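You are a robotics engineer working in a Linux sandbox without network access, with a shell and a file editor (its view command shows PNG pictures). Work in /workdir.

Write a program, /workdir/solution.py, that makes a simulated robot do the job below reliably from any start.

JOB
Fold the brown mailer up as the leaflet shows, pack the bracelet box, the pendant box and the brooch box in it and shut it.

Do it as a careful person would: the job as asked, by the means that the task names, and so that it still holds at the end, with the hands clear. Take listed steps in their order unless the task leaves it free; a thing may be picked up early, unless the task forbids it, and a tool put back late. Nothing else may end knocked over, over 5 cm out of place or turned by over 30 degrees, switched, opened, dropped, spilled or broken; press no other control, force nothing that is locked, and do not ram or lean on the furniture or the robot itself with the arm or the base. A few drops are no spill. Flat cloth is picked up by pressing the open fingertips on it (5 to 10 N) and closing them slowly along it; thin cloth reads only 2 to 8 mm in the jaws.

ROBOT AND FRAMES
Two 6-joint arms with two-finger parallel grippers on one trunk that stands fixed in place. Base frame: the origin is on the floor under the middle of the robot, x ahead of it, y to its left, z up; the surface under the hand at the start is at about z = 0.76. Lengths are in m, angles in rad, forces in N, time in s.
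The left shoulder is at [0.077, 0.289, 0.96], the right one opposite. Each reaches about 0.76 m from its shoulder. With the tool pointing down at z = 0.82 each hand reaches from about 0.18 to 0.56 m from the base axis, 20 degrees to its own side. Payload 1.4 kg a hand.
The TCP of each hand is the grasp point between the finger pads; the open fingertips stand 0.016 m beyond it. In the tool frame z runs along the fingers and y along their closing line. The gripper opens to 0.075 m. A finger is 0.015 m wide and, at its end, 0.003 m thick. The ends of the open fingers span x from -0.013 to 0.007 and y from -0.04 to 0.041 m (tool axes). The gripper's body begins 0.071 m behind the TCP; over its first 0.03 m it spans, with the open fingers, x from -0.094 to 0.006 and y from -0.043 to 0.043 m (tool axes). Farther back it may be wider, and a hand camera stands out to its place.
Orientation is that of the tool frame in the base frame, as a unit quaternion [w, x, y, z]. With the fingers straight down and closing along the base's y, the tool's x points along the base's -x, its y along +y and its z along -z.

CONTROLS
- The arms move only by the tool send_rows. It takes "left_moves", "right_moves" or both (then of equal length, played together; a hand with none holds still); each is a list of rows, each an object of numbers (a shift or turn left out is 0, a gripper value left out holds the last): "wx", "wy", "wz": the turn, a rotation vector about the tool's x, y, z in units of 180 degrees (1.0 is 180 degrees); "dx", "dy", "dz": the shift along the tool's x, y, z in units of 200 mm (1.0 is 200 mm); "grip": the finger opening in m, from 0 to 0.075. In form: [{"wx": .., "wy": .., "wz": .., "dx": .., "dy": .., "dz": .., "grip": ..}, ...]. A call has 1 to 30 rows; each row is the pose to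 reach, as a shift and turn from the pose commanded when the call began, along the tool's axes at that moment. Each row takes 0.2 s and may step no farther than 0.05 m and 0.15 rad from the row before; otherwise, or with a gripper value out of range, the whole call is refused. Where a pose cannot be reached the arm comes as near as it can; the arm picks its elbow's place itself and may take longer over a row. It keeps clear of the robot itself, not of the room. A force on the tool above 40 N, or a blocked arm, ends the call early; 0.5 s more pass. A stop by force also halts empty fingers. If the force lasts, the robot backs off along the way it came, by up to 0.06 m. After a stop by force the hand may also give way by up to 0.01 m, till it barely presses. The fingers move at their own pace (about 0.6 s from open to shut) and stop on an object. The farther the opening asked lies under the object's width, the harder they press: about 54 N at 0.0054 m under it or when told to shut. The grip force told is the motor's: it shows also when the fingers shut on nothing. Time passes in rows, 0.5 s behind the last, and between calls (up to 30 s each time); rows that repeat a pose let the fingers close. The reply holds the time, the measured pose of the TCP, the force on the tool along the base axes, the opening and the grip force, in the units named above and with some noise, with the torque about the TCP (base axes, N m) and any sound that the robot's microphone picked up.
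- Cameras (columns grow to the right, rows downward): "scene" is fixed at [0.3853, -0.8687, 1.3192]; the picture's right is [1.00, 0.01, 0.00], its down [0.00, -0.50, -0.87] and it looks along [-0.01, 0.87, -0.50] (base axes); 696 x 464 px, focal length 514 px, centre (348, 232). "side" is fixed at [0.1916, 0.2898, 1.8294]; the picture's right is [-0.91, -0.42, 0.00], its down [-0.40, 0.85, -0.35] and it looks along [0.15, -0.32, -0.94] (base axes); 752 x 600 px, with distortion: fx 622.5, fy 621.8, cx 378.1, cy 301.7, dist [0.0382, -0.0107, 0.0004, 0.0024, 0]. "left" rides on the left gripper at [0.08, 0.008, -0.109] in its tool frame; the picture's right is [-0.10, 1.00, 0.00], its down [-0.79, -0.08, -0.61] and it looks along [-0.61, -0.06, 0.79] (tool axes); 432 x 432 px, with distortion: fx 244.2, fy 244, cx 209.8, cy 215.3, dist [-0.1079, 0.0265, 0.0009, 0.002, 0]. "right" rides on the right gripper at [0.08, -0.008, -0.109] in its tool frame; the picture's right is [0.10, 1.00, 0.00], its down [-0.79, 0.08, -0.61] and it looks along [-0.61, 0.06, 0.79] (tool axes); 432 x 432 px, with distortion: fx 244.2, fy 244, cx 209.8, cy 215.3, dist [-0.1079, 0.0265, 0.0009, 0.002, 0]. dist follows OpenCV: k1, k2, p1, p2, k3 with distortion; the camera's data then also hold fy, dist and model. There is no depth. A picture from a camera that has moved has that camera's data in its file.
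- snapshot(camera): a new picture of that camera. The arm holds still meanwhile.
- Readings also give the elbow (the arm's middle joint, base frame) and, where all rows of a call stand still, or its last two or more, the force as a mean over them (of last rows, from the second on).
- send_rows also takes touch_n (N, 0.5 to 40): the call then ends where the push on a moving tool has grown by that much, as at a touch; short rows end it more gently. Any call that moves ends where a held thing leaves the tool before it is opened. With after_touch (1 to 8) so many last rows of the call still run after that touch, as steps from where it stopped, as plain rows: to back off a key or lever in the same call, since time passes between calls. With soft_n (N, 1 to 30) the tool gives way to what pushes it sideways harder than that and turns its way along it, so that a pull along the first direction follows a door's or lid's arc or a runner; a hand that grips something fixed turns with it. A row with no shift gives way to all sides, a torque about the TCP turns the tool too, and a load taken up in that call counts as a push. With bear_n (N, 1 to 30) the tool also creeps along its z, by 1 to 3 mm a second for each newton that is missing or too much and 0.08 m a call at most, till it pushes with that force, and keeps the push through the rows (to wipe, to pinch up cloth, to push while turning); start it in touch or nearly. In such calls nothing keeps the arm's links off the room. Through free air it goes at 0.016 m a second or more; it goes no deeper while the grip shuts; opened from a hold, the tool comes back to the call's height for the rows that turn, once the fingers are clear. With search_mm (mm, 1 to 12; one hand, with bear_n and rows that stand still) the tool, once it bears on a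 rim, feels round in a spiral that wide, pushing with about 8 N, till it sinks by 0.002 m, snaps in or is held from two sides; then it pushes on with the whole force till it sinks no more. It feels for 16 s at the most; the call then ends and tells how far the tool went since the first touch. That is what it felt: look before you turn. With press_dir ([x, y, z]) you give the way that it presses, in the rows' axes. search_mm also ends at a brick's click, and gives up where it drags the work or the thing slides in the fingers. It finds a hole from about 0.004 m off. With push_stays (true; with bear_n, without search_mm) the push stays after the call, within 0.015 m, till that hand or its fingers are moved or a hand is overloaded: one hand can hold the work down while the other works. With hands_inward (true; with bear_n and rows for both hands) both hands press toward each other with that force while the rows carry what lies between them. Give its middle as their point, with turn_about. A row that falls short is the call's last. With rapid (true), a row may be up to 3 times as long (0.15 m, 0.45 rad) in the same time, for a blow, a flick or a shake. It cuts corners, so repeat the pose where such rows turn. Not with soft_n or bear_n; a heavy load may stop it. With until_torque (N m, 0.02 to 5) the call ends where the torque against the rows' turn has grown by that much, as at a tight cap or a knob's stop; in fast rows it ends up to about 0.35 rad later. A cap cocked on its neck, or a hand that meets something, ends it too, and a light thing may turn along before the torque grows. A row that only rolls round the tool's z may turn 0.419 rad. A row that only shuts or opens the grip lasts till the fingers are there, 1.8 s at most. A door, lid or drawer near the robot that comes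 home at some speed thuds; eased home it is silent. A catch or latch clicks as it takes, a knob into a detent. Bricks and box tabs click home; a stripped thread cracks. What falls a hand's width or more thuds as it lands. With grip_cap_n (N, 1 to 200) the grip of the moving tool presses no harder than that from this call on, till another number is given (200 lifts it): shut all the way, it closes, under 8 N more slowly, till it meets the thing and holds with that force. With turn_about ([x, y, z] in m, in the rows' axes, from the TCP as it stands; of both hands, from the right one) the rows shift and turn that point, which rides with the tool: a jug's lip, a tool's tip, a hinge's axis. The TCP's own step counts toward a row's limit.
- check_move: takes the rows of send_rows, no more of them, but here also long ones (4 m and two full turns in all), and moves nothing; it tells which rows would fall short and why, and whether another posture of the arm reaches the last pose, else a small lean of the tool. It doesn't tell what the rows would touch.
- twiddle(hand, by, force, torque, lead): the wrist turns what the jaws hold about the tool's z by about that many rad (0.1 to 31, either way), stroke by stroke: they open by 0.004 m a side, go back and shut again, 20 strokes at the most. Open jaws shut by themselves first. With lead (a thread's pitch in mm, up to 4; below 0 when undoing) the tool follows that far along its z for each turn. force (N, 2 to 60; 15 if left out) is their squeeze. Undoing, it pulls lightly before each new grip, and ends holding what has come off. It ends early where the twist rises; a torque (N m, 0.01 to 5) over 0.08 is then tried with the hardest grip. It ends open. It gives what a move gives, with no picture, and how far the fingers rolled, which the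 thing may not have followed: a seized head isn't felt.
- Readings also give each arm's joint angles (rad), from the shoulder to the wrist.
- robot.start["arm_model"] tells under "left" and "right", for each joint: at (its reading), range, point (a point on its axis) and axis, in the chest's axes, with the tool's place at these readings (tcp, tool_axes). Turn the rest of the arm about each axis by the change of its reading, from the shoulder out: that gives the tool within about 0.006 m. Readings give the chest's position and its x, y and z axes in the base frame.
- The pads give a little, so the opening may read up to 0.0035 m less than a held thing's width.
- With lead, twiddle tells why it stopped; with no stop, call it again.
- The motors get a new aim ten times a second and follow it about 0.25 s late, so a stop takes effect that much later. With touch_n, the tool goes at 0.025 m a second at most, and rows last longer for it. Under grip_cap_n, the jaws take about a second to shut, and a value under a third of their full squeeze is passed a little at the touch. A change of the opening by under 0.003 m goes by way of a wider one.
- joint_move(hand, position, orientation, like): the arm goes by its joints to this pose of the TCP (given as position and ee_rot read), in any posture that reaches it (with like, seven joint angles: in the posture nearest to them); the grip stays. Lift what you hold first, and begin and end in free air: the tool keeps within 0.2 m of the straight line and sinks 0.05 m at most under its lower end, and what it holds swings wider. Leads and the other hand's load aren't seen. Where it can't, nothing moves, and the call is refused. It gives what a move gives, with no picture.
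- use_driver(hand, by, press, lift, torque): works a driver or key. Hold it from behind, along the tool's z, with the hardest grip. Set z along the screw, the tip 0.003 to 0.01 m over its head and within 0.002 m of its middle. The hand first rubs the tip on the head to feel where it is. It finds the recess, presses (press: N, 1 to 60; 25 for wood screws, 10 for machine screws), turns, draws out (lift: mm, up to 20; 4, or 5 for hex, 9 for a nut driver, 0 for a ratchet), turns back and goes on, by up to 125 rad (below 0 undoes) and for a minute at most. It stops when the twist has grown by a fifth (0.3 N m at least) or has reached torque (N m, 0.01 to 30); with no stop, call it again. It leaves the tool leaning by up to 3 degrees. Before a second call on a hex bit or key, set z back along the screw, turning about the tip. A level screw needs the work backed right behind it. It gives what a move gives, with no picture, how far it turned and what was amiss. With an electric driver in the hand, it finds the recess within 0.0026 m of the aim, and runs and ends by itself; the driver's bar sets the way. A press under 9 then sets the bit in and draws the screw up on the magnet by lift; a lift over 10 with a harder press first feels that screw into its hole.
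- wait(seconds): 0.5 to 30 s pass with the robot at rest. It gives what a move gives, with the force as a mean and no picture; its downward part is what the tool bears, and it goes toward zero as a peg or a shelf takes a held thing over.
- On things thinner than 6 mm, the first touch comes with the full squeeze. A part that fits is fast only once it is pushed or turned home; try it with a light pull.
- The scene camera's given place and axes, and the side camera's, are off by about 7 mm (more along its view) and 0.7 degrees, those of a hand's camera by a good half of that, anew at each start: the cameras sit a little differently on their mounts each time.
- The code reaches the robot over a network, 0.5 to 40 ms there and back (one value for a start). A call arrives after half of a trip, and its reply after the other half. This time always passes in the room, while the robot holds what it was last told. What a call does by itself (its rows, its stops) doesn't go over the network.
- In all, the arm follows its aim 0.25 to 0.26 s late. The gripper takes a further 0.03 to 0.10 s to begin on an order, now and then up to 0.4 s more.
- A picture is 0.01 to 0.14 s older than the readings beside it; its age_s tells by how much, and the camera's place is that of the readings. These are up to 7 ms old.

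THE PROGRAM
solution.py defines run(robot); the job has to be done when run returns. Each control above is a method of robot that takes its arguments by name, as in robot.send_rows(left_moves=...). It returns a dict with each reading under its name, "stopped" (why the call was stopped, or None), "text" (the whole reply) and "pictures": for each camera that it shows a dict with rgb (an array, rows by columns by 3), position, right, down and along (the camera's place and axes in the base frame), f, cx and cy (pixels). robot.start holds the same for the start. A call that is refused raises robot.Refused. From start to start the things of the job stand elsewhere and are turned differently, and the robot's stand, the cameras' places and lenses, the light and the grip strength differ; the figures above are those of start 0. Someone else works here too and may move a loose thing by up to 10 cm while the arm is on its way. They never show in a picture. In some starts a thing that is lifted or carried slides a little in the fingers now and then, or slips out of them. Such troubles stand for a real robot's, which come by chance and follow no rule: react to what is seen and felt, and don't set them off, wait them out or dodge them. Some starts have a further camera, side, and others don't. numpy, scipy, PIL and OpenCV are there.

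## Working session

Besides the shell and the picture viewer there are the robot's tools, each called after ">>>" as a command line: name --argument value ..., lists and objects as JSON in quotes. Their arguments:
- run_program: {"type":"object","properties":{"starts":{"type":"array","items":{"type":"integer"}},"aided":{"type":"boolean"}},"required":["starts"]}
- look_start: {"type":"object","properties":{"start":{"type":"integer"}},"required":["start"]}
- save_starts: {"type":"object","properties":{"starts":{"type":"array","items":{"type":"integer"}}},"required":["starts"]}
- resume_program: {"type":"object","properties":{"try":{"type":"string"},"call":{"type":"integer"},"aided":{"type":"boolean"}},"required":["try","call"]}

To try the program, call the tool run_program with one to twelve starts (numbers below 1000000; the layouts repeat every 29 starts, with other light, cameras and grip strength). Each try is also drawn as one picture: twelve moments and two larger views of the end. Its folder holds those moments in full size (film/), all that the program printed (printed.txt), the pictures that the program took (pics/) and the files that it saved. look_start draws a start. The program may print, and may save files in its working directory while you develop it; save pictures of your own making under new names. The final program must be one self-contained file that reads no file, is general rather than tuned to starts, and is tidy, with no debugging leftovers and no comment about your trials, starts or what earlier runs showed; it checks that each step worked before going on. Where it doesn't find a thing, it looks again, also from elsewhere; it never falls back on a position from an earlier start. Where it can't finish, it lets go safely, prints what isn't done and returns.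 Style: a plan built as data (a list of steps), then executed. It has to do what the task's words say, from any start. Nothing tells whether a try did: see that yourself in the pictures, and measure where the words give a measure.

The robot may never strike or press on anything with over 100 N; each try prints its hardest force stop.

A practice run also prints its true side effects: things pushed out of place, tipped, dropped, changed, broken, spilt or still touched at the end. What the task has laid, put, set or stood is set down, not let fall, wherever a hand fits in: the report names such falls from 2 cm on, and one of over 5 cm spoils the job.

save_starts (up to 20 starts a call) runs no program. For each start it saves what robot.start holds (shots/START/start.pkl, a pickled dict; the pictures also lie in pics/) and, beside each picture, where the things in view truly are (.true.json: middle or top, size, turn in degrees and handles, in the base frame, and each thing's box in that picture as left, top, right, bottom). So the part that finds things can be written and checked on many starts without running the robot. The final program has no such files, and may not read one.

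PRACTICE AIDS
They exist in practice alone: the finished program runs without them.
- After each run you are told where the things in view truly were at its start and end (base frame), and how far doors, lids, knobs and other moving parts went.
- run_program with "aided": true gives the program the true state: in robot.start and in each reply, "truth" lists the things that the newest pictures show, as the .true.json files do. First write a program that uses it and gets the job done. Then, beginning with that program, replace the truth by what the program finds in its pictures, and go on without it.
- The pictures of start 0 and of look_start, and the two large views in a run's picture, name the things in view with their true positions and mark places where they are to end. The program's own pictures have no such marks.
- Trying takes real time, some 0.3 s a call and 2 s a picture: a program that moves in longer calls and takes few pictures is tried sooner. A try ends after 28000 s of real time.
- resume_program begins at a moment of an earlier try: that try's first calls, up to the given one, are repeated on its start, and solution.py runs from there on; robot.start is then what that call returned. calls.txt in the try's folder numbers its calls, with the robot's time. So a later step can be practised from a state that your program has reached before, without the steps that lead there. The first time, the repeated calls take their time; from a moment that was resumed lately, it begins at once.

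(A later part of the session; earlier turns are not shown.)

```bash
cd /workdir; cat src/g_job.py src/h_plan.py
```

```text
# ---------------------------------------------------------------- the job

BACK_STATION = np.array([368, 135, 23.0])  # x, y and heading at which the hands reach the work best
WALL_STATION = np.array([420, 140, -3.0])
LID_STATION = np.array([420, 112, 0.0])
HANDY = np.array([450, -230])
EAR_LEAST = 74


class Job(Watcher):
    def __init__(self, robot):
        super().__init__(robot)
        self.latched = dict.fromkeys(SIGN, 0)

    def note(self, *a): pass

    def peek(self, *a): pass

    def trace_follow(self, stroke, cuts, **options):
        for first, last in zip(cuts, [*cuts[1:], None]):
            self.follow(stroke, slice(first, last), **options)
            self.note(f"m{last}", stroke.side, stroke.poses[first:last][-1])

    def drag(self, station):
        way = station - self.place
        way /= max(1, norm(way[:2]) / 150, abs(way[2]) / 35)
        shifts = inv(self.frame) @ placed(*(self.place + np.outer(np.linspace(0, 1.15, 6), way)).T)
        holds = self.choose(*(dragging(side, shifts, self.angles) for side in SIGN))
        lengths = [norm(np.ptp(put(hold.poses, TIP), axis=0)) for hold in holds]
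        for hold, force in zip(holds, 4 + 9 * np.divide(lengths, max(lengths))):
            self.press(hold, force)
            hold.forces = hold.forces[0] + .42 * force * unit(np.gradient(put(hold.poses, TIP), axis=0))
        self.glide({hold.side: (hold.poses, None, hold.forces) for hold in holds}, rest=2)
        self.let_go(*holds)
        self.place = self.place + way
        self.note("dragged")

    def pry(self, hold, stroke):
        """Lifts an edge a little and lets it sink gently, so that it stays proud of the table for the finger to get under."""
        side, inward = stroke.side, unit(stroke.forces[3])
        self.press(hold, HOLD, -3 * inward)
        self.begin(stroke)
        height = self.feel_down(side, stroke.poses[1], 12)
        stroke = replace(stroke, poses=pose(p=height * EZ) @ stroke.poses)

        def along_edge(speed, *rows):
            out, up, push, bear = np.transpose(rows)
            self.move(side, pose(p=np.outer(up, EZ) - np.outer(out, inward)) @ stroke.poses[2],
                      forces=np.outer(push, inward) - np.outer(bear, EZ), speed=speed)

        along_edge(20, (5, 0, 0, 1.5), (0, 0, 2.5, 2), (0, 0, 4.5, 2))
        along_edge(8, (0, 1, 2.5, 0), (0, 4, 2, 0), (0, 8, 0, 0), (3, 8, 0, 0))
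        self.note(f"nick {height:.1f}")
        along_edge(20, (5, 3, 0, 0), (5, 0, 0, 1.5), (0, 0, 2.5, 2), (0, 0, 7, 2))
        self.follow(stroke, slice(3, 9), speed=25)
        self.note("pry", side, stroke.poses[8])
        return stroke.after(8)

    def expect_card_in(self, side):
        if self.read_gap(side) < 1:
            raise Failed(f"the {side} hand has no card between its fingers")

    def sweep(self, stroke, dwell=5):
        self.begin(stroke)
        self.follow(stroke, slice(1, None))
        self.wait(dwell)
        self.note("top", stroke.side, stroke.poses[-1])
        self.move(stroke.side, stroke.poses[:6:-1])

    def crease_wing(self, side):
        name, pry = f"{side} lid wing", wing_creasing(side)
        spots = [(x, y * SIGN[side]) for x in (170, 150, 115, 90, 50) for y in (0, -40)]
        hold, pry = self.choose(holding(OTHER[side], spots, on=("lid", "back wall", "floor")), pry)
        caught = self.pry(hold, pry)
        self.follow(caught, slice(1, None), speed=40, rest=10)
        self.note("creased", side, caught.poses[-1])
        self.move(side, pose(p=np.outer((0, 20, 20), PANELS[name].out) + np.outer((0, 0, 25), EZ)) @ caught.poses[0])
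        self.angles[name] = 22
        self.let_go(hold)
        self.note("off")

    def back_wall(self, side):
        name, lift = f"{side} lid wing", back_raising(side, self.angles)
        spots = [(x, y * SIGN[side]) for y in (0, -40) for x in (-28, -38, -48)]
        hold, lift = self.choose(holding(OTHER[side], spots, lift.angles), lift)
        self.begin(lift)
        self.press(hold, 12)
        self.follow(lift, slice(1, 3), speed=50)
        self.grip(side, 0, 25)
        self.note("grip", side, lift.poses[2])
        self.expect_card_in(side)
        self.follow(lift, slice(3, 7), speed=50)
        self.note("m6", side, lift.poses[6])
        lift.forces[7:] += np.clip(lift.forces[6] - self.read_force(side), -6, 6)
        self.follow(lift, slice(7, 10), speed=50)
        self.grip(side, 0)
        self.note("m9", side, lift.poses[9])
        self.expect_card_in(side)
        self.bear(lift, 10, (-1, 0, -15))
        self.wait(5)
        self.note("top", side, lift.poses[10])
        self.follow(lift, slice(11, 14), speed=50, rest=8)
        self.note("back", side, lift.poses[13])
        self.follow(lift, slice(14, None))
        self.note("off")
        self.let_go(hold)
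        self.angles.update({"back wall": 90, "lid": -10, name: 0, "left back ear": -30, "right back ear": -30})

    def front_wall(self, side):
        pry = front_raising(side)
        spots = [(x, y * SIGN[side]) for y in (0, -20, -50) for x in (28, 40)]
        hold, pry = self.choose(holding(OTHER[side], spots, pry.angles), pry)
        caught = self.pry(hold, pry)
        self.follow(caught, slice(1, -1), speed=40, rest=1)
        if self.read_force(side)[2] > -3:
            raise Failed("the front wall slipped off the finger")
        self.bear(caught, -1, (3, 0, -20))
        self.wait(5)
        self.note("top", side, caught.poses[-1])
        self.move(side, [*caught.poses[:3:-1], pose(p=30 * EZ) @ caught.poses[4]])
        self.note("off")
        self.let_go(hold)
        self.angles.update({"front wall": 92, "left front ear": -30, "right front ear": -30})

    def ears(self, side):
        s = SIGN[side]
        sweeps = [ear_folding(side, end, self.angles) for end in ("back", "front")
                  if self.angles[f"{side} {end} ear"] < EAR_LEAST]
        hold, *sweeps = self.choose(holding(OTHER[side], [(x, -145 * s) for x in (0, -20)], on=(f"{OTHER[side]} outer wall",)), *sweeps)
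        self.press(hold, 14)
        for sweep in sweeps:
            self.sweep(sweep, 4)
            self.move(side, sweep.poses[7] @ pose(p=-60 * EZ))
            self.note("off")
            self.angles.update(dict.fromkeys(sweep.angles, 88))
        self.let_go(hold)

    def raise_side(self, side):
        pry = side_raising(side)
        hold, pry = self.choose(floor_holding(OTHER[side], pry.angles), pry)
        caught = self.pry(hold, pry)
        self.follow(caught, slice(1, None), speed=50)
        self.wait(4)
        self.note("top", side, caught.poses[-1])
        self.move(side, caught.poses[:0:-1])
        self.angles.update(side_swings(side, 25, 50))
        self.let_go(hold)

    def roll_side(self, side):
        roll = side_rolling(side, self.angles)
        hold, roll = self.choose(floor_holding(OTHER[side], roll.angles), roll)
        self.press(hold, 15)
        self.begin(roll)
        self.clicks = 0
        self.trace_follow(roll, (1, 11), speed=40)
        self.grip(side, 0)
        self.note("grip", side)
        self.angles.update({**side_swings(side, 90, 180), f"{side} front ear": 90, f"{side} back ear": 90})
        self.sink_tabs(side, roll.poses[-1])
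        self.let_go(hold)

    def latch_side(self, side):
        roll = side_rolling(side, self.angles)
        astride, = self.choose(Stroke(side, roll.poses[:, -1:], roll.cost, 28, touches=roll.touches))
        self.travel(side, pose(p=85 * EZ) @ astride.poses[0], 28)
        self.clicks = self.latched[side]
        self.sink_tabs(side, astride.poses[0])

    def sink_tabs(self, side, astride):
        """Strokes a side wall downwards in a light pinch, which sinks its tabs into their slots, and presses it home."""
        for _ in range(2):
            self.grip(side, 24)
            self.move(side, pose(p=16 * EZ) @ astride)
            self.grip(side, 0, 5)
            self.move(side, pose(p=3 * EZ) @ astride, forces=-7 * EZ, speed=12, rest=1)
            self.note("slid", side)
            self.move(side, pose(p=6 * EZ) @ astride)
            if self.clicks >= 2:
                break
        self.grip(side, 28)
        self.move(side, pose(p=[(0, -2 * SIGN[side], up) for up in (80, 80, 66)]) @ astride, (28, 0, 0))
        self.move(side, pose(p=(0, -2 * SIGN[side], 65)) @ astride, forces=-18 * EZ, speed=20, rest=4)
        self.note("seat", side)
        self.move(side, pose(p=[(0, -2 * SIGN[side], up) for up in (66, 90)]) @ astride)
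        self.latched[side] = self.clicks

    def clamp(self, hold):
        self.begin(hold)
        self.move(hold.side, hold.poses[1], rest=1)
        self.grip(hold.side, 0)
        self.note("grip", hold.side, hold.poses[1])
        self.expect_card_in(hold.side)

    def unclamp(self, hold):
        self.grip(hold.side, 34)
        self.move(hold.side, hold.poses[-1] @ pose(p=-60 * EZ))

    def slide_tray(self, side, station):
        shifts = inv(self.frame) @ placed(*np.linspace(self.place, station, 5).T)
        hold, = self.choose(wall_holding(side, shifts))
        self.clamp(hold)
        self.follow(hold, slice(1, None), speed=40, rest=2)
        self.note("slid", side, hold.poses[-1])
        self.unclamp(hold)
        self.place = np.array(station, float)

    def tuck_flap(self, side):
        """Twists the flap far over, then bends the lid forward by it, so that the lid springs back upright."""
        upright = 90 - self.angles["back wall"]
        lid = np.r_[np.linspace(self.angles["lid"], upright - 36, 7)[1:], upright + np.array([-25, -10, 10, 29, 15, 0])]
        flap = np.r_[np.linspace(self.angles["tuck flap"], 124, 7)[1:], 95, 76, 85, 88, 80, 70]
        hold, twist = self.choose(wall_holding(OTHER[side], swings={"lid": 0, "tuck flap": 76}),
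                                  flap_twisting(side, self.angles, lid, flap))
        self.clamp(hold)
        self.clamp(twist)
        self.follow(twist, slice(2, 8), speed=40, rest=15)
        self.note("top", side, twist.poses[7])
        self.follow(twist, slice(8, 10), speed=40)
        self.angles.update({"lid": lid[7], "tuck flap": flap[7]})
        self.unclamp(hold)
        self.stand_by(hold.side)
        self.follow(twist, slice(10, 12), speed=40, rest=10)
        self.note("forward", side, twist.poses[11])
        self.follow(twist, slice(12, None), speed=40)
        self.unclamp(twist)
        self.angles.update({"lid": lid[-1], "tuck flap": flap[-1]})

    def lid_wing(self, side):
        """One hand bears down on the upright lid through its flap while the other rolls a wing over."""
        lid = 90 - self.angles["back wall"]
        upright = {"lid": lid, "tuck flap": self.angles["tuck flap"] + .5 * (lid - self.angles["lid"])}
        hold, roll = self.choose(flap_twisting(OTHER[side], self.angles, *upright.values()),
                                 wing_rolling(side, {**self.angles, **upright}))
        self.clamp(hold)
        self.move(hold.side, hold.poses[2], forces=-6 * EZ, speed=30, rest=2)
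        self.angles.update(upright)
        self.note("held", hold.side, hold.poses[2])
        self.begin(roll)
        self.trace_follow(roll, (1, 8), speed=40)
        self.wait(4)
        self.note("dwelt", side)
        self.follow(roll, slice(None, 7, -1), speed=40)
        self.move(side, pose(p=np.outer((25, 60), SIGN[side] * EY)) @ roll.poses[8])
        self.move(hold.side, hold.poses[2])
        self.note("off")
        self.unclamp(hold)
        self.angles[f"{side} lid wing"] = 98

    def shut(self, side):
        """One hand leads the flap in behind the front wall; the other takes the lid over and presses it home."""
        press, = self.choose(lid_pressing(OTHER[side], self.angles))
        if self.angles["back wall"] + self.angles["lid"] < 158 or self.angles["tuck flap"] < 82:
            tuck, = self.choose(flap_tucking(side, self.angles))
            self.clamp(tuck)
            self.trace_follow(tuck, (2, 7), speed=30)
            self.angles.update({name: swing[-1] for name, swing in tuck.angles.items()})
            self.begin(press)
            self.follow(press, 1, speed=30, rest=2)
            self.note("held", press.side, press.poses[1])
            self.grip(side, 9)
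            self.move(side, tuck.poses[-1] @ pose(p=-55 * EZ), speed=30)
        else:
            self.begin(press)
        self.follow(press, slice(2, None), speed=25, rest=12)
        self.note("pressed", press.side, press.poses[-1])
        self.move(press.side, pose(p=45 * EZ) @ press.poses[-1], speed=30)
        self.angles.update({"back wall": 90, "lid": 90, "tuck flap": 90})

    # ------------------------------------------------------------ the boxes

    def lower(self, side, goal, slack):
        """Takes a hand down to a pose, or until it touches something not more than `slack` above it."""
        try:
            self.move(side, goal, speed=25, touch_n=12)
        except Failed:
            if self.hand(side)[2, 3] - goal[2, 3] > slack:
                raise

    def plan_carry(self, name, targets, costs, limit):
        for side in ("right", "left"):
            with suppress(Failed):
                return self.choose(carrying(side, name, inv(self.frame) @ self.boxes[name], targets, costs), limit=limit)[0]
        return None

    def carry(self, name, stroke):
        """Takes a last look at a box from just above it, picks it up and sets it down."""
        side, planned = stroke.side, self.boxes[name]
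        self.travel(side, stroke.poses[0], WIDE, rest=2)
        if not self.spot(name, [self.view(side)], 150):
            self.search_box(name)
        moved = inv(planned) @ self.boxes[name]
        self.note(f"moved {moved[:2, 3]} {compass(moved[:, 0]):.0f}")
        if norm(moved[:2, 3]) > 15 or abs(compass(moved[:, 0])) > 10 or norm((self.hand(side) - stroke.poses[0])[:, 3]) > 20:
            raise Failed(f"the {name} is no longer where it was")
        stroke.poses[:2] = inv(self.frame) @ self.boxes[name] @ inv(planned) @ self.frame @ stroke.poses[:2]
        self.move(side, pose(p=24 * EZ) @ stroke.poses[1], stroke.gaps[1])
        self.lower(side, stroke.poses[1], 7)
        self.grip(side, 0, 30)
        self.note("grip", side, stroke.poses[1])
        if not self.holds_box(side, name):
            raise Failed(f"the fingers have missed the {name}")
        self.carried[side] = name, inv(self.frame @ stroke.poses[1]) @ self.boxes.pop(name)
        try:
            self.move(side, stroke.poses[0])
            self.set_down(side, stroke.poses[2], stroke.poses[4])
        except Failed:
            if side in self.carried and self.holds_box(side, name):
                self.move(side, pose(p=30 * EZ) @ self.hand(side))
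                self.set_down(side, stroke.poses[0], stroke.poses[1])
            raise
        finally:
            self.carried.clear()

    def holds_box(self, side, name):
        return -7 < self.read_gap(side) - BOX_SIZES[name][1] < 4

    def set_down(self, side, above, goal):
        name, held = self.carried[side]
        self.travel(side, above, 0)
        self.move(side, pose(p=28 * EZ) @ goal)
        if not self.holds_box(side, name):
            raise Failed(f"the {name} has slipped out of the fingers")
        self.lower(side, goal, 26)
        self.note("grip down", side, goal)
        self.carried.clear()
        self.boxes[name] = self.frame @ goal @ held
        self.grip(side, BOX_SIZES[name][1] + 6)
        self.move(side, above)

    def elbow_room(self, name, places, route):
        """How far a box at each of these places is from the other boxes and from the mailer on its route."""
        rim = put(lying(name, *places.T)[:, None], box_points(name)) * (1, 1, 0) + (TABLE + 1) * EZ
        angles = self.angles if self.erected() else {}
        rooms = [card_distance(put(inv(placed(*place)), rim), angles) for place in route]
        if not self.erected():
            rooms.append(norm(put(inv(placed(*route[-1])), rim) - (-6, -282, 0)) - 38)
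        others = [distance_to_box(rim, *other) for other in self.boxes.items() if other[0] != name]
        return np.min(rooms, (0, 2)), np.min(others + [np.full(rim.shape[:2], 99)], (0, 2))

    def put_aside(self, name, route):
        """Moves a box to a bare part of the table from which it is easy to pack."""
        places = choices(range(280, 620, 20), range(-380, -100, 20), range(5, 180, 15)).T
        x, y, yaw = places.T
        card, others = self.elbow_room(name, places, route)
        rim = put(lying(name, x, y, yaw)[:, None], box_points(name))[..., :2]
        clutter = KDTree(TABLE_GRID[~self.bare, :2]).query(rim)[0].min(1)
        costs = (tight(card, 25, 45) + tight(others, 22, 40) + tight(clutter, 8, 25)
                 + (np.hypot(x - HANDY[0], y - HANDY[1]) / 250) ** 2 + .6 * np.sin(np.radians(yaw - 50)) ** 2)
        best = np.concatenate([np.flatnonzero(yaw == each)[np.argsort(costs[yaw == each])[:2]] for each in np.unique(yaw)])
        best = best[costs[best] < 4]
        stroke = len(best) and self.plan_carry(name, inv(self.frame) @ lying(name, *places[best].T), 2 * costs[best], 2.5)
        if stroke:
            self.carry(name, stroke)
        else:
            self.pull(name, route)

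    def pull(self, name, route):
        """Draws a box that cannot be gripped where it lies into the open, with the fingertips on its top."""
        where = self.boxes[name]
        bearing, length = choices(range(0, 360, 20), (50, 80, 110))
        ways = spin(turn(EZ, bearing), np.outer(length, EX))
        places = np.r_[where[:2, 3], compass(where[:, 0])] + ways
        rooms = [np.minimum(*self.elbow_room(name, places - share * ways, route[:1])) for share in (0, .5)]
        way = ways[(tight(rooms[0], 15, 35) + tight(rooms[1], 0, 10) + norm(places[:, :2] - HANDY) / 60).argmin()]
        stroke, = self.choose(pulling("right", name, *put(inv(self.frame), where[:3, 3] + np.outer((0, 1), way))))
        self.begin(stroke)
        self.follow(stroke, slice(1, 4), speed=40)
        self.note("pulled", stroke.side, stroke.poses[3])
        self.follow(stroke, slice(4, None))
        self.boxes[name] = pose(p=way) @ where
        self.aim_camera(stroke.side, put(inv(self.frame), where[:3, 3] + way), 180 - self.place[2], 25, 300)
        if not self.spot(name, [self.view(stroke.side)], 150):
            self.search_box(name)

    def in_the_way(self):
        route = self.route()
        return [name for name, where in self.boxes.items()
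                if self.elbow_room(name, np.array([[*where[:2, 3], compass(where[:, 0])]]), route)[0] < 12]

    def route(self):
        stops = [self.place, *[BACK_STATION] * (self.angles["back wall"] < 70), WALL_STATION]
        return np.concatenate([np.linspace(first, last, 5) for first, last in zip(stops, stops[1:])])

    def clear_way(self, _):
        self.put_aside(min(self.in_the_way(), key=lambda name: self.boxes[name][1, 3]), self.route())

    def pack(self, name):
        if name not in self.boxes:
            self.search_box(name)
        if not self.packed(name):
            stroke = self.plan_carry(name, *berths(name), 1.6)
            if stroke:
                self.carry(name, stroke)
            else:
                self.put_aside(name, [self.place])

    def packed(self, name):
        return name in self.boxes and (np.abs((inv(self.frame) @ self.boxes[name])[:2, 3]) < (60, 90)).all()

    # ------------------------------------------------------------ working through the plan

    def standing_sides(self):
        return [side for side in SIGN if self.angles[f"{side} outer wall"] > 82
                and self.angles[f"{side} wall top"] + self.angles[f"{side} inner wall"] > 165]

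    def erected(self):
        return len(self.standing_sides()) == 2

    def go_to(self, station):
        """Brings the mailer to where the hands reach it well."""
        for _ in range(4):
            way = station - self.place
            if norm(way[:2]) < 20 and abs(way[2]) < 4.5:
                break
            if self.standing_sides():
                self.slide_tray(self.standing_sides()[0], station)
            else:
                self.drag(station)
            self.look()

    def withdraw(self):
        """Lets go of everything and backs the hands away, the one that holds the mailer down last."""
        for side in sorted(SIGN, key=lambda side: -self.arms[side].force[2]):
            with suppress(Failed):
                here = self.hand(side)
                if self.crowding(side, (self.frame @ here)[None], self.read_gap(side), spare=25)[0][0] > 0:
                    self.move(side, here)
                    self.grip(side, min(self.read_gap(side) + 12, WIDE))
                    self.move(side, pose(p=8 * EZ) @ here @ pose(p=-70 * EZ), speed=40)

    def attempt(self, step):
        try:
            if step.station is not None:
                self.go_to(step.station)
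            self.note(f"## {step.name}")
            if not step.done(self):
                step.action(self, step.subject)
        except Failed as failure:
            print(f"Trouble while trying to {step.name}: {failure}.")
            self.withdraw()
        self.look(step.creases)

    def execute(self, plan):
        """Always works on the first step whose result is not there, so that a step that came undone is repeated."""
        tries = Counter()
        while step := next((step for step in plan if not step.done(self)), None):
            tries[step.name] += 1
            if tries[step.name] <= step.tries:
                self.attempt(step)
            elif step.vital:
                raise Failed(f"could not {step.name}")
            else:
                plan = [other for other in plan if other is not step]


# ---------------------------------------------------------------- the plan

@dataclass
class Step:
    name: str
    action: Callable
    subject: str
    done: Callable
    station: np.ndarray = None
    creases: tuple = ()  # those that the step may leave at any angle
    tries: int = 4
    vital: bool = True


def bent(low, high, *creases):
    """A test of whether these creases' angles add up to something between low and high."""
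    return lambda job: low <= sum(job.angles[name] for name in creases) <= high


def wing_can_be_gripped(job):
    return on_face("left lid wing", job.angles, 60, 212)[2] > 12


def ears_folded(side):
    return lambda job: min(job.angles[f"{side} {end} ear"] for end in ("front", "back")) >= EAR_LEAST


def is_shut(job):
    return bent(176, 190, "back wall", "lid")(job) and bent(80, 110, "tuck flap")(job)


def build_plan():
    plan = [
        Step("move the boxes out of the way", Job.clear_way, "", lambda job: job.erected() or not job.in_the_way(),
             tries=10, vital=False),
        Step("lift a lid wing", Job.crease_wing, "left", wing_can_be_gripped, BACK_STATION, ("left lid wing",)),
        Step("raise the back wall", Job.back_wall, "left", bent(76, 110, "back wall"), BACK_STATION,
             ("back wall", "lid", "left lid wing", "left back ear", "right back ear")),
        Step("raise the front wall", Job.front_wall, "left", bent(76, 110, "front wall"), WALL_STATION,
             ("front wall", "left front ear", "right front ear"))]
    plan += [Step(f"fold the {side} ears in", Job.ears, side, ears_folded(side), WALL_STATION,
                  (f"{side} front ear", f"{side} back ear")) for side in SIGN]
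    for side in SIGN:
        creases = tuple(side_swings(side, 0, 0))
        plan += [
            Step(f"raise the {side} side", Job.raise_side, side, bent(40, 290, *creases), WALL_STATION, creases),
            Step(f"roll the {side} side in", Job.roll_side, side, lambda job, side=side: side in job.standing_sides(),
                 WALL_STATION, creases),
            Step(f"click the {side} tabs home", Job.latch_side, side, lambda job, side=side: job.latched[side] >= 2,
                 WALL_STATION, creases, tries=2, vital=False)]
    plan += [Step(f"pack the {name}", Job.pack, name, lambda job, name=name: job.packed(name), LID_STATION, tries=9)
             for name in BOX_SIZES]
    plan += [Step("fold the tuck flap", Job.tuck_flap, "right", bent(52, 115, "tuck flap"), LID_STATION, ("lid", "tuck flap"))]
    plan += [Step(f"fold the {side} lid wing", Job.lid_wing, side, bent(87, 120, f"{side} lid wing"), LID_STATION,
                  ("lid", "tuck flap", f"{side} lid wing")) for side in ("right", "left")]
    return plan + [Step("shut the lid", Job.shut, "right", is_shut, LID_STATION,
                        ("lid", "tuck flap", "left lid wing", "right lid wing"), tries=5)]


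def run(robot):
    job, plan = Job(robot), build_plan()
    try:
        job.find_blank()
        job.survey()
        job.scan_table()
        job.execute(plan)
    except Failed as failure:
        print(f"Giving up: {failure}.")
        job.withdraw()
    undone = [step.name for step in plan if not step.done(job)]
    print("Not done: " + "; ".join(undone) if undone else "The mailer is folded, packed and shut.")
```

```bash
cd /workdir; cat src/c_vision.py
```

```text
# ---------------------------------------------------------------- seeing

def choices(*ranges):
    return np.stack(np.meshgrid(*ranges, indexing="ij")).reshape(len(ranges), -1).astype(float)


def stated_pose(picture):
    u, _, v = np.linalg.svd(np.transpose([picture["right"], picture["down"], picture["along"]]))
    return pose(u @ v, np.multiply(picture["position"], 1000))


class View:
    """A picture and the pose of the camera that took it."""

    def __init__(self, camera, picture, place, robot_balls, cast):
        self.camera, self.pose, self.rgb, self.cast = camera, place, np.asarray(picture["rgb"], np.uint8), cast
        self.focal = np.array([picture["f"], picture.get("fy", picture["f"])])
        self.centre = np.array([picture["cx"], picture["cy"]])
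        self.lens = np.array(picture.get("dist", np.zeros(5)), float)
        self.size = np.array(self.rgb.shape[1::-1])
        self.open = np.ones(self.rgb.shape[:2], np.uint8)
        for ball in robot_balls:
            ahead = put(inv(place), ball[:3])
            if ahead[2] > ball[3] + 20 and norm(ahead[:2]) - ball[3] < 1.3 * ahead[2]:
                rim = ball[:3] + ball[3] * unit(choices(*[(-1, -.3, .3, 1)] * 3).T)
                cv2.fillConvexPoly(self.open, cv2.convexHull(self.project(rim)[0].astype(np.int32)), 0)
        if camera in SIGN:
            self.open[int(self.centre[1] + .36 * self.focal[1]):] = 0

    def project(self, points, place=None):
        """The pixels of points in the base frame, and whether they lie in the picture."""
        back = inv(self.pose if place is None else place)
        ahead = points @ np.swapaxes(back[..., :3, :3], -1, -2) + back[..., None, :3, 3]
        flat = np.clip(ahead[..., :2] / np.maximum(ahead[..., 2:], 1), -1.5, 1.5)
        k1, k2, p1, p2, k3 = self.lens
        r = (flat ** 2).sum(-1, keepdims=True)
        bent = flat * (1 + r * (k1 + r * (k2 + r * k3)) + 2 * flat @ [[p2], [p1]]) + r * (p2, p1)
        pixels = bent * self.focal + self.centre
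        return pixels, (ahead[..., 2] > 30) & (r[..., 0] < 2.1) & ((pixels > 3) & (pixels < self.size - 4)).all(-1)

    def colours(self, blur=.7):
        return cv2.GaussianBlur(np.float32(self.rgb) / np.float32(self.cast), (0, 0), blur)

    def table_cast(self):
        """The colour that the grey table has in this picture, scaled to a mean of 1."""
        pixels, inside = self.project(choices(range(200, 660, 10), range(-350, 450, 10), [TABLE]).T)
        colours = sample(self.colours(1.5), pixels[inside & (sample(self.open, pixels) > 0)]) + 1
        if len(colours) < 50:
            return self.cast
        colours = colours[colours.min(1) >= .6 * np.percentile(colours.min(1), 90)]
        warmth = colours[:, 0] / colours[:, 2]
        grey = np.median(colours[warmth < 1.12 * np.percentile(warmth, 15)], 0) * self.cast
        return grey / grey.mean()

    def hues(self, blur=.7):
        red, green, blue = np.moveaxis(np.log(self.colours(blur) + 8), -1, 0)
        return red - green, green - blue, green

    def brownness(self, blur=.7):
        """About 0.6 on card and about 0 on the table."""
        red, yellow, _ = self.hues(blur)
        return np.clip(np.minimum(red / .33, yellow / .45), 0, .65)

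    def likeness(self, name):
        """1 where the picture has the colour of that box and 0 where it has not."""
        red, yellow, _ = self.hues(1)
        if name == "bracelet box":
            return np.clip((red - 2 * np.maximum(yellow, 0) - .15) / .3, 0, 1)
        if name == "pendant box":
            return np.clip((-yellow - np.maximum(red, 0) - .04) / .12, 0, 1)
        return np.float32(np.interp(self.brownness(1), (.04, .19, .42, .55), (0, 1, 1, 0)))


def sample(image, pixels):
    flat = np.float32(pixels).reshape(-1, 2)
    rows = np.resize(flat, (len(flat) // 1024 + 1, 1024, 2))
    values = cv2.remap(image, rows, None, cv2.INTER_LINEAR, borderMode=cv2.BORDER_REPLICATE)
    return values.reshape(-1, *image.shape[2:])[:len(flat)].reshape(pixels.shape[:-1] + image.shape[2:])


def edge_marks(step=5):
    """Points along all cut edges and creases: their panel, place, outward direction and whether they are cut."""
    marks = []
    for number, (name, panel) in enumerate(PANELS.items()):
        children = [child for child in PANELS.values() if child.parent == name]
        for first, last, normal in zip(panel.outline, np.roll(panel.outline, -1, 0), panel.normals):
            count = int(norm(last - first) / step)
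            for point in first + np.outer((np.arange(count) + .5) / max(count, 1), last - first):
                far = normal @ panel.out > .99
                notch = far and name == "front wall" and abs(point[1]) < 12
                tab = far and "inner" in name and 20 < abs(point[0]) < 50
                if not (notch or tab or any(child.outside(point + .5 * normal) < 0 for child in children)):
                    marks.append((number, point, normal, normal @ panel.out > -.99))
    return map(np.array, zip(*marks))


MARK_PANEL, MARK_POINT, MARK_NORMAL, MARK_CUT = edge_marks()


def family(*names):
    """These panels and all that hang on them."""
    names = set(names)
    for name, panel in PANELS.items():
        if panel.parent in names:
            names.add(name)
    return names


def stacked_frames(place, angles):
    frames = panel_frames(angles)
    return np.stack(np.broadcast_arrays(*[placed(*place) @ frames[name] for name in PANELS]), -3)


def card_depth(frames, eye, points):
    """How far in front of each point (-inf: nowhere) the ray from the eye first meets card."""
    nearest = np.full(points.shape[:-1], np.inf)
    for number, panel in enumerate(PANELS.values()):
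        back = inv(frames[..., number, :, :])
        origin = put(back, eye)[..., None, :]
        rays = (points - eye) @ np.swapaxes(back[..., :3, :3], -1, -2)
        share = (CARD / 2 - origin[..., 2]) / (rays[..., 2] + 1e-9)
        hit = (share > 0) & (panel.outside(origin + rays * share[..., None]) < .3)
        nearest = np.where(hit, np.minimum(nearest, share), nearest)
    return (1 - nearest) * norm(points - eye)


def across(view, points, along, inward):
    """Pixels of edge points, unit steps across the edge away from the inward side, and whether they are in sight."""
    pixels, inside = view.project(points)
    steps = unit((view.project(points + along)[0] - pixels)[..., ::-1] * (-1, 1))
    steps *= np.where(((view.project(points + inward)[0] - pixels) * steps).sum(-1, keepdims=True) > 0, -1, 1)
    return pixels, steps, inside & (sample(view.open, pixels) > 0)


def marks_in_view(view, frames, marks):
    own = frames[..., MARK_PANEL[marks], :, :]
    points, normals = put(own, MARK_POINT[marks]), spin(own, MARK_NORMAL[marks])
    pixels, steps, seen = across(view, points, np.cross(normals, own[..., :3, 2]), -normals)
    return points, normals, pixels, steps, seen & (card_depth(frames, view.pose[:3, 3], points) < 4)


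def find_edges(view, frames, angles, reach, images):
    """Looks across each visible edge for where it really is: (panels, points on them, pixels, steps, weights)."""
    brown, tan = images
    bent = np.array([angles.get(name, 0) > 30 for name in PANELS])
    marks = np.flatnonzero(MARK_CUT | bent[MARK_PANEL])
    points, normals, pixels, steps, seen = marks_in_view(view, frames, marks)
    marks, points, normals, pixels, steps = (each[seen] for each in (marks, points, normals, pixels, steps))
    own, eye = frames[MARK_PANEL[marks]], view.pose[:3, 3]
    beside = unit(np.cross(points - eye, np.cross(normals, own[:, :3, 2])))
    beside *= np.sign((beside * normals).sum(-1, keepdims=True))
    outline = np.isinf(card_depth(frames, eye, points + 5 * beside))
    face = np.sign(((eye - points) * own[:, :3, 2]).sum(-1, keepdims=True)) * EZ
    local = MARK_POINT[marks] + CARD / 2 * outline[:, None] * np.where(MARK_CUT[marks, None], face, spin(inv(own), beside))
    offsets = np.arange(-reach - 2, reach + 2.1, .5)
    lines = pixels[:, None] + steps[:, None] * offsets[:, None]
    hue, shade, offsets = sample(brown, lines), sample(tan, lines), offsets[4:-4]
    fall = shade[:, 3:-5] - shade[:, 5:-3]
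    step = 2 * np.abs(fall) / (shade[:, 4:-4] + 10) * (np.minimum(hue[:, :-8], hue[:, 8:]) > .25)
    strength = np.where(outline[:, None], hue[:, 1:-7] - hue[:, 7:-1], step) * sample(view.open, lines)[:, 4:-4]
    best = (np.minimum(strength, .4) + .05 * strength - .15 * np.abs(offsets) / reach).argmax(1)
    near = np.abs(offsets - offsets[best, None]) < 2.1
    energy = np.where(outline[:, None], np.maximum(fall, 0), fall) ** 2 * near + 1e-9 * near
    found = pixels + steps * (energy @ offsets / energy.sum(1))[:, None]
    weights = (strength[np.arange(len(best)), best] > .18) * np.where(outline, 1, .5 * (reach < 9))
    return MARK_PANEL[marks], local, found, steps, weights, outline


@dataclass
class Fit:
    place: np.ndarray
    angles: dict
    doubts: dict
    agreement: float
    support: int
    sharpness: np.ndarray


def fit_card(views, place, angles, spreads, place_spread, camera_spread, reaches):
    """Fits the mailer's place, the angles named in `spreads` and the views' own poses to the edges seen."""
    names = list(spreads)
    scale = np.r_[place_spread, list(spreads.values()), np.tile(np.repeat(camera_spread, 3), len(views))]
    starts, first = [view.pose for view in views], 3 + len(names)
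    images = [(view.brownness(), np.maximum(view.colours() @ np.float32([1, 0, -1]), 0)) for view in views]

    def state(x):
        x = x * scale
        bent = {**angles, **{name: angles[name] + x[..., 3 + i] for i, name in enumerate(names)}}
        shifts = np.split(x[..., first:], len(views), -1)
        return (place + x[..., :3]).T, bent, [start @ nudge(shift) for start, shift in zip(starts, shifts)]

    x = np.zeros(len(scale))
    for reach in reaches:
        where, bent, poses = state(x)
        for view, camera in zip(views, poses):
            view.pose = camera
        edges = [find_edges(view, stacked_frames(where, bent), bent, reach, pair) for view, pair in zip(views, images)]
        trust, outline = (np.concatenate([edge[k] for edge in edges]) for k in (4, 5))
        for _ in range(3):
            where, bent, poses = state(x + 1e-4 * np.eye(len(x) + 1, len(x), -1))
            frames = stacked_frames(where, bent)
            misses = np.concatenate([((view.project(put(frames[:, panels], points), camera)[0] - found) * steps).sum(-1)
                                     for view, camera, (panels, points, found, steps, *_) in zip(views, poses, edges)], 1)
            weights = trust ** 2 / (1 + (misses[0] / max(reach / 5, .8)) ** 2) / max(reach / 2, 2.5) ** 2
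            slopes = (misses[1:] - misses[0]) / 1e-4
            sharpness = slopes * weights @ slopes.T
            x = x - np.linalg.solve(sharpness + np.eye(len(x)), slopes @ (weights * misses[0]) + x)
    where, bent, poses = state(x)
    for view, camera in zip(views, poses):
        view.pose = camera
    good = (np.abs(misses[0]) < 1.5) & (trust > 0) & outline
    doubts = np.sqrt(np.diag(np.linalg.inv(sharpness + np.eye(len(x))))) * scale
    return Fit(where, {name: float(angle) for name, angle in bent.items()}, dict(zip(names, doubts[3:])),
               good.sum() / max(outline.sum(), 1), good.sum(), (sharpness / np.outer(scale, scale))[-6:, -6:])


def search_place(views, place, angles, reach, swing):
    """The places around this one at which the mailer's outline parts card best from everything else."""
    frames = stacked_frames(place, angles)
    probes = []
    for view in views:
        eye = view.pose[:3, 3]
        own = frames[MARK_PANEL[::5]]
        points, normals = put(own, MARK_POINT[::5]), spin(own, MARK_NORMAL[::5])
        outline = np.isinf(card_depth(frames, eye, points + 12 * normals))
        pairs = put(inv(placed(*place)), (points + np.multiply.outer((-12, 12), normals))[:, outline])
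        probes.append((view, view.brownness(1.5), pairs.reshape(-1, 3)))

    def scores(places):
        total = 0
        for view, brown, points in probes:
            pixels, inside = view.project(put(placed(*places.T)[:, None], points))
            inner, outer = np.split(np.where(inside & (sample(view.open, pixels) > 0), sample(brown, pixels), np.nan), 2, 1)
            total = total + np.nansum(np.clip(inner - outer, -.1, .35) - .1, 1)
        return total

    shifts = np.arange(-reach, reach + 1, 18)
    places = place + choices(shifts, shifts, np.arange(-swing, swing + 1, 6)).T
    rated = np.concatenate([scores(part) for part in np.array_split(places, len(places) // 500 + 1)])
    best = []
    for candidate in places[np.argsort(-rated)[:12]]:
        for size in (1, .4):
            near = candidate + size * choices(*[range(-2, 3)] * 3).T * (6, 6, 2)
            candidate = near[scores(near).argmax()]
        best.append(candidate)
    return best[scores(np.array(best)).argmax()]


def search_angles(views, place, angles, trials):
    """Of the trial angles (equally many for each crease named), those at which the edges show best."""
    moved = np.isin(list(PANELS), list(family(*trials)))
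    hinged = np.array([panel.parent in family(*trials) for panel in PANELS.values()])
    bent = np.array([np.max(trials.get(name, angles.get(name, 0))) > 30 for name in PANELS])
    marks = np.flatnonzero(moved[MARK_PANEL] & (MARK_CUT | (hinged & bent)[MARK_PANEL]))
    marks = marks[::1 + len(marks) // 90]
    frames = stacked_frames(place, {**angles, **trials})
    total = 0
    for view in views:
        _, _, pixels, steps, seen = marks_in_view(view, frames, marks)
        brown, light = view.brownness(), np.log(view.colours()[..., 0] + 15)
        dx, dy = cv2.Sobel(light, -1, 1, 0) / 8, cv2.Sobel(light, -1, 0, 1) / 8
        grain = sample(cv2.GaussianBlur(np.dstack([dx * dx - dy * dy, 2 * dx * dy]), (0, 0), 1.3), pixels)
        doubled = np.stack([steps[..., 0] ** 2 - steps[..., 1] ** 2, 2 * steps.prod(-1)], -1)
        edge = np.clip(np.sqrt(norm(grain)) / .04, 0, 1) * np.maximum((unit(grain) * doubled).sum(-1), 0) ** 6
        inner, outer = sample(brown, pixels - 4 * steps), sample(brown, pixels + 4 * steps)
        bare = np.clip((.3 - sample(cv2.dilate(brown, np.ones((7, 7))), pixels)) / .15, 0, 1)
        total = total + ((edge + .5 * np.clip((inner - outer) / .35, -1, 1) - bare - .35) * seen).sum(-1)
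    return {name: float(values[total.argmax()]) for name, values in trials.items()}


def box_points(name):
    """Points all over a box's underside, in its own frame."""
    return choices(np.linspace(-.5, .5, 7), (-.5, 0, .5), (-.5,)).T * BOX_SIZES[name]


def lying(name, x, y, yaw, floor=0):
    return pose(p=(floor + BOX_SIZES[name][2] / 2) * EZ) @ placed(x, y, yaw)


def find_box(view, name, spots):
    """The pose, near one of the spots, at which a box on the table fits the picture best, and how well (up to 1)."""
    size, eye = np.array(BOX_SIZES[name], float), view.pose[:3, 3]
    image = np.dstack([view.likeness(name), view.hues(1)[2], view.open])
    normals = np.repeat([EX, EY, -EX, -EY], 7, 0)
    rim = (normals + np.cross(EZ, normals) * np.tile(np.linspace(-.85, .85, 7), 4)[:, None] + EZ) * size / 2

    def scores(places, widths):
        boxes = lying(name, *places.T)[:, None]
        top, out = put(boxes, rim), spin(boxes, normals)
        foot = top - size * EZ * (((eye - top) * out).sum(-1, keepdims=True) > 0)
        pixels, inside = view.project(np.stack([foot - np.multiply.outer(widths, out), top - 2 * np.multiply.outer(widths, out),
                                                foot + np.multiply.outer(widths, out)]))
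        colour, light, seen = np.moveaxis(sample(image, pixels), -1, 0)
        contrast = (light[1] - light[2]) * (1 if name == "brooch box" else -1)
        match = (.8 * colour[0] + .2 * colour[1] - colour[2]) * np.interp(contrast, (-.05, .12), (.3, 1))
        return (match * inside.all(0) * seen.min(0)).mean((0, 2))

    pixels, inside = view.project(np.c_[spots, np.full(len(spots), TABLE + size[2])])
    spots = spots[inside & (sample(cv2.blur(image[..., 0] * view.open, (7, 7)), pixels) > .25)]
    if not len(spots):
        return None, 0
    number, yaw = choices(range(len(spots)), range(0, 90 if size[0] == size[1] else 180, 10))
    places = np.c_[spots[number.astype(int)], yaw]
    rated = np.concatenate([scores(part, [7]) for part in np.array_split(places, len(places) // 2000 + 1)])
    best = places[rated.argmax()]
    for step in (2.5, 1.5, 1, .5, .3):
        near = best + step * choices(*[range(-2, 3)] * 3).T
        best = near[scores(near, [1.5, 3, 6]).argmax()]
    return lying(name, *best), scores(best[None], [6])[0]


def find_fingertip(view, pixel):
    """The apex of the dark finger that should end near this pixel."""
    corner = np.round(pixel).astype(int) - (24, 26)
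    patch = view.rgb[corner[1]:corner[1] + 56, corner[0]:corner[0] + 48].mean(2)
    patch = cv2.resize(patch, None, fx=4, fy=4, interpolation=cv2.INTER_CUBIC)
    dark = np.uint8(patch < np.percentile(patch, (2, 60)).mean())
    dark = cv2.morphologyEx(dark, cv2.MORPH_OPEN, cv2.getStructuringElement(cv2.MORPH_ELLIPSE, (11, 11)))
    count, labels, stats, _ = cv2.connectedComponentsWithStats(dark)
    if count < 2:
        return pixel
    rows, columns = np.nonzero(labels == 1 + stats[1:, cv2.CC_STAT_AREA].argmax())
    return corner + np.array([columns[rows < rows.min() + 10].mean() + .5, rows.min()]) / 4 - .5


APEXES = np.array([[5.7, -38.9, 14], [5.7, 38.9, 14]])


def calibrate(arms, views, place, reaches):
    """Fits the arms' trims to hand pictures of the flat blank; gives the blank's place and each picture's miss."""
    flat, sets = dict.fromkeys(PANELS, 0.0), []
    for arm in arms:
        own = [view for view in views if view.camera == arm.side]
        for view in own:
            view.pose = arm.eye(view.joints)
        fits = [fit_card([view], place, flat, {}, [1e-3] * 3, (.05, 12), reaches) for view in own]
        good = [(view, fit) for view, fit in zip(own, fits) if fit.agreement > .55 and fit.support > 50]
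        if len(good) < 7:
            raise Failed(f"the {arm.side} camera does not see the blank well")
        expected = own[0].project(APEXES, arm.camera)[0]
        sets.append((arm, own[0], np.array([view.joints for view, _ in good]),
                     inv(np.array([view.pose for view, _ in good])) @ placed(*place),
                     np.array([np.linalg.cholesky(fit.sharpness * 6 / fit.support + 1e-9 * np.eye(6)) for _, fit in good]),
                     np.median([[find_fingertip(view, pixel) for pixel in expected] for view in own], 0)))

    def misses(x):
        for (arm, view, joints, seen_from, weights, tips), trim in zip(sets, x[3:].reshape(len(sets), -1)):
            trim = TRIM_MEAN + TRIM_SPREAD * trim
            off = seen_from @ inv(placed(*place + x[:3])) @ arm.eye(joints, trim)
            yield (np.einsum("na,nab->nb", np.c_[rotvec(off[:, :3, :3]), off[:, :3, 3]], weights),
                   view.project(APEXES, arm.camera @ nudge(trim[6:12]))[0] - tips)

    x = least_squares(lambda x: np.concatenate([part.ravel() for pair in misses(x) for part in pair] + [.3 * x[3:]]),
                      np.zeros(3 + len(sets) * len(TRIM_MEAN)), loss="soft_l1", max_nfev=25, x_scale="jac").x
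    for (arm, *_), trim in zip(sets, x[3:].reshape(len(sets), -1)):
        arm.trim = TRIM_MEAN + TRIM_SPREAD * trim
    return place + x[:3], np.concatenate([norm(poses) for poses, _ in misses(x)])
```

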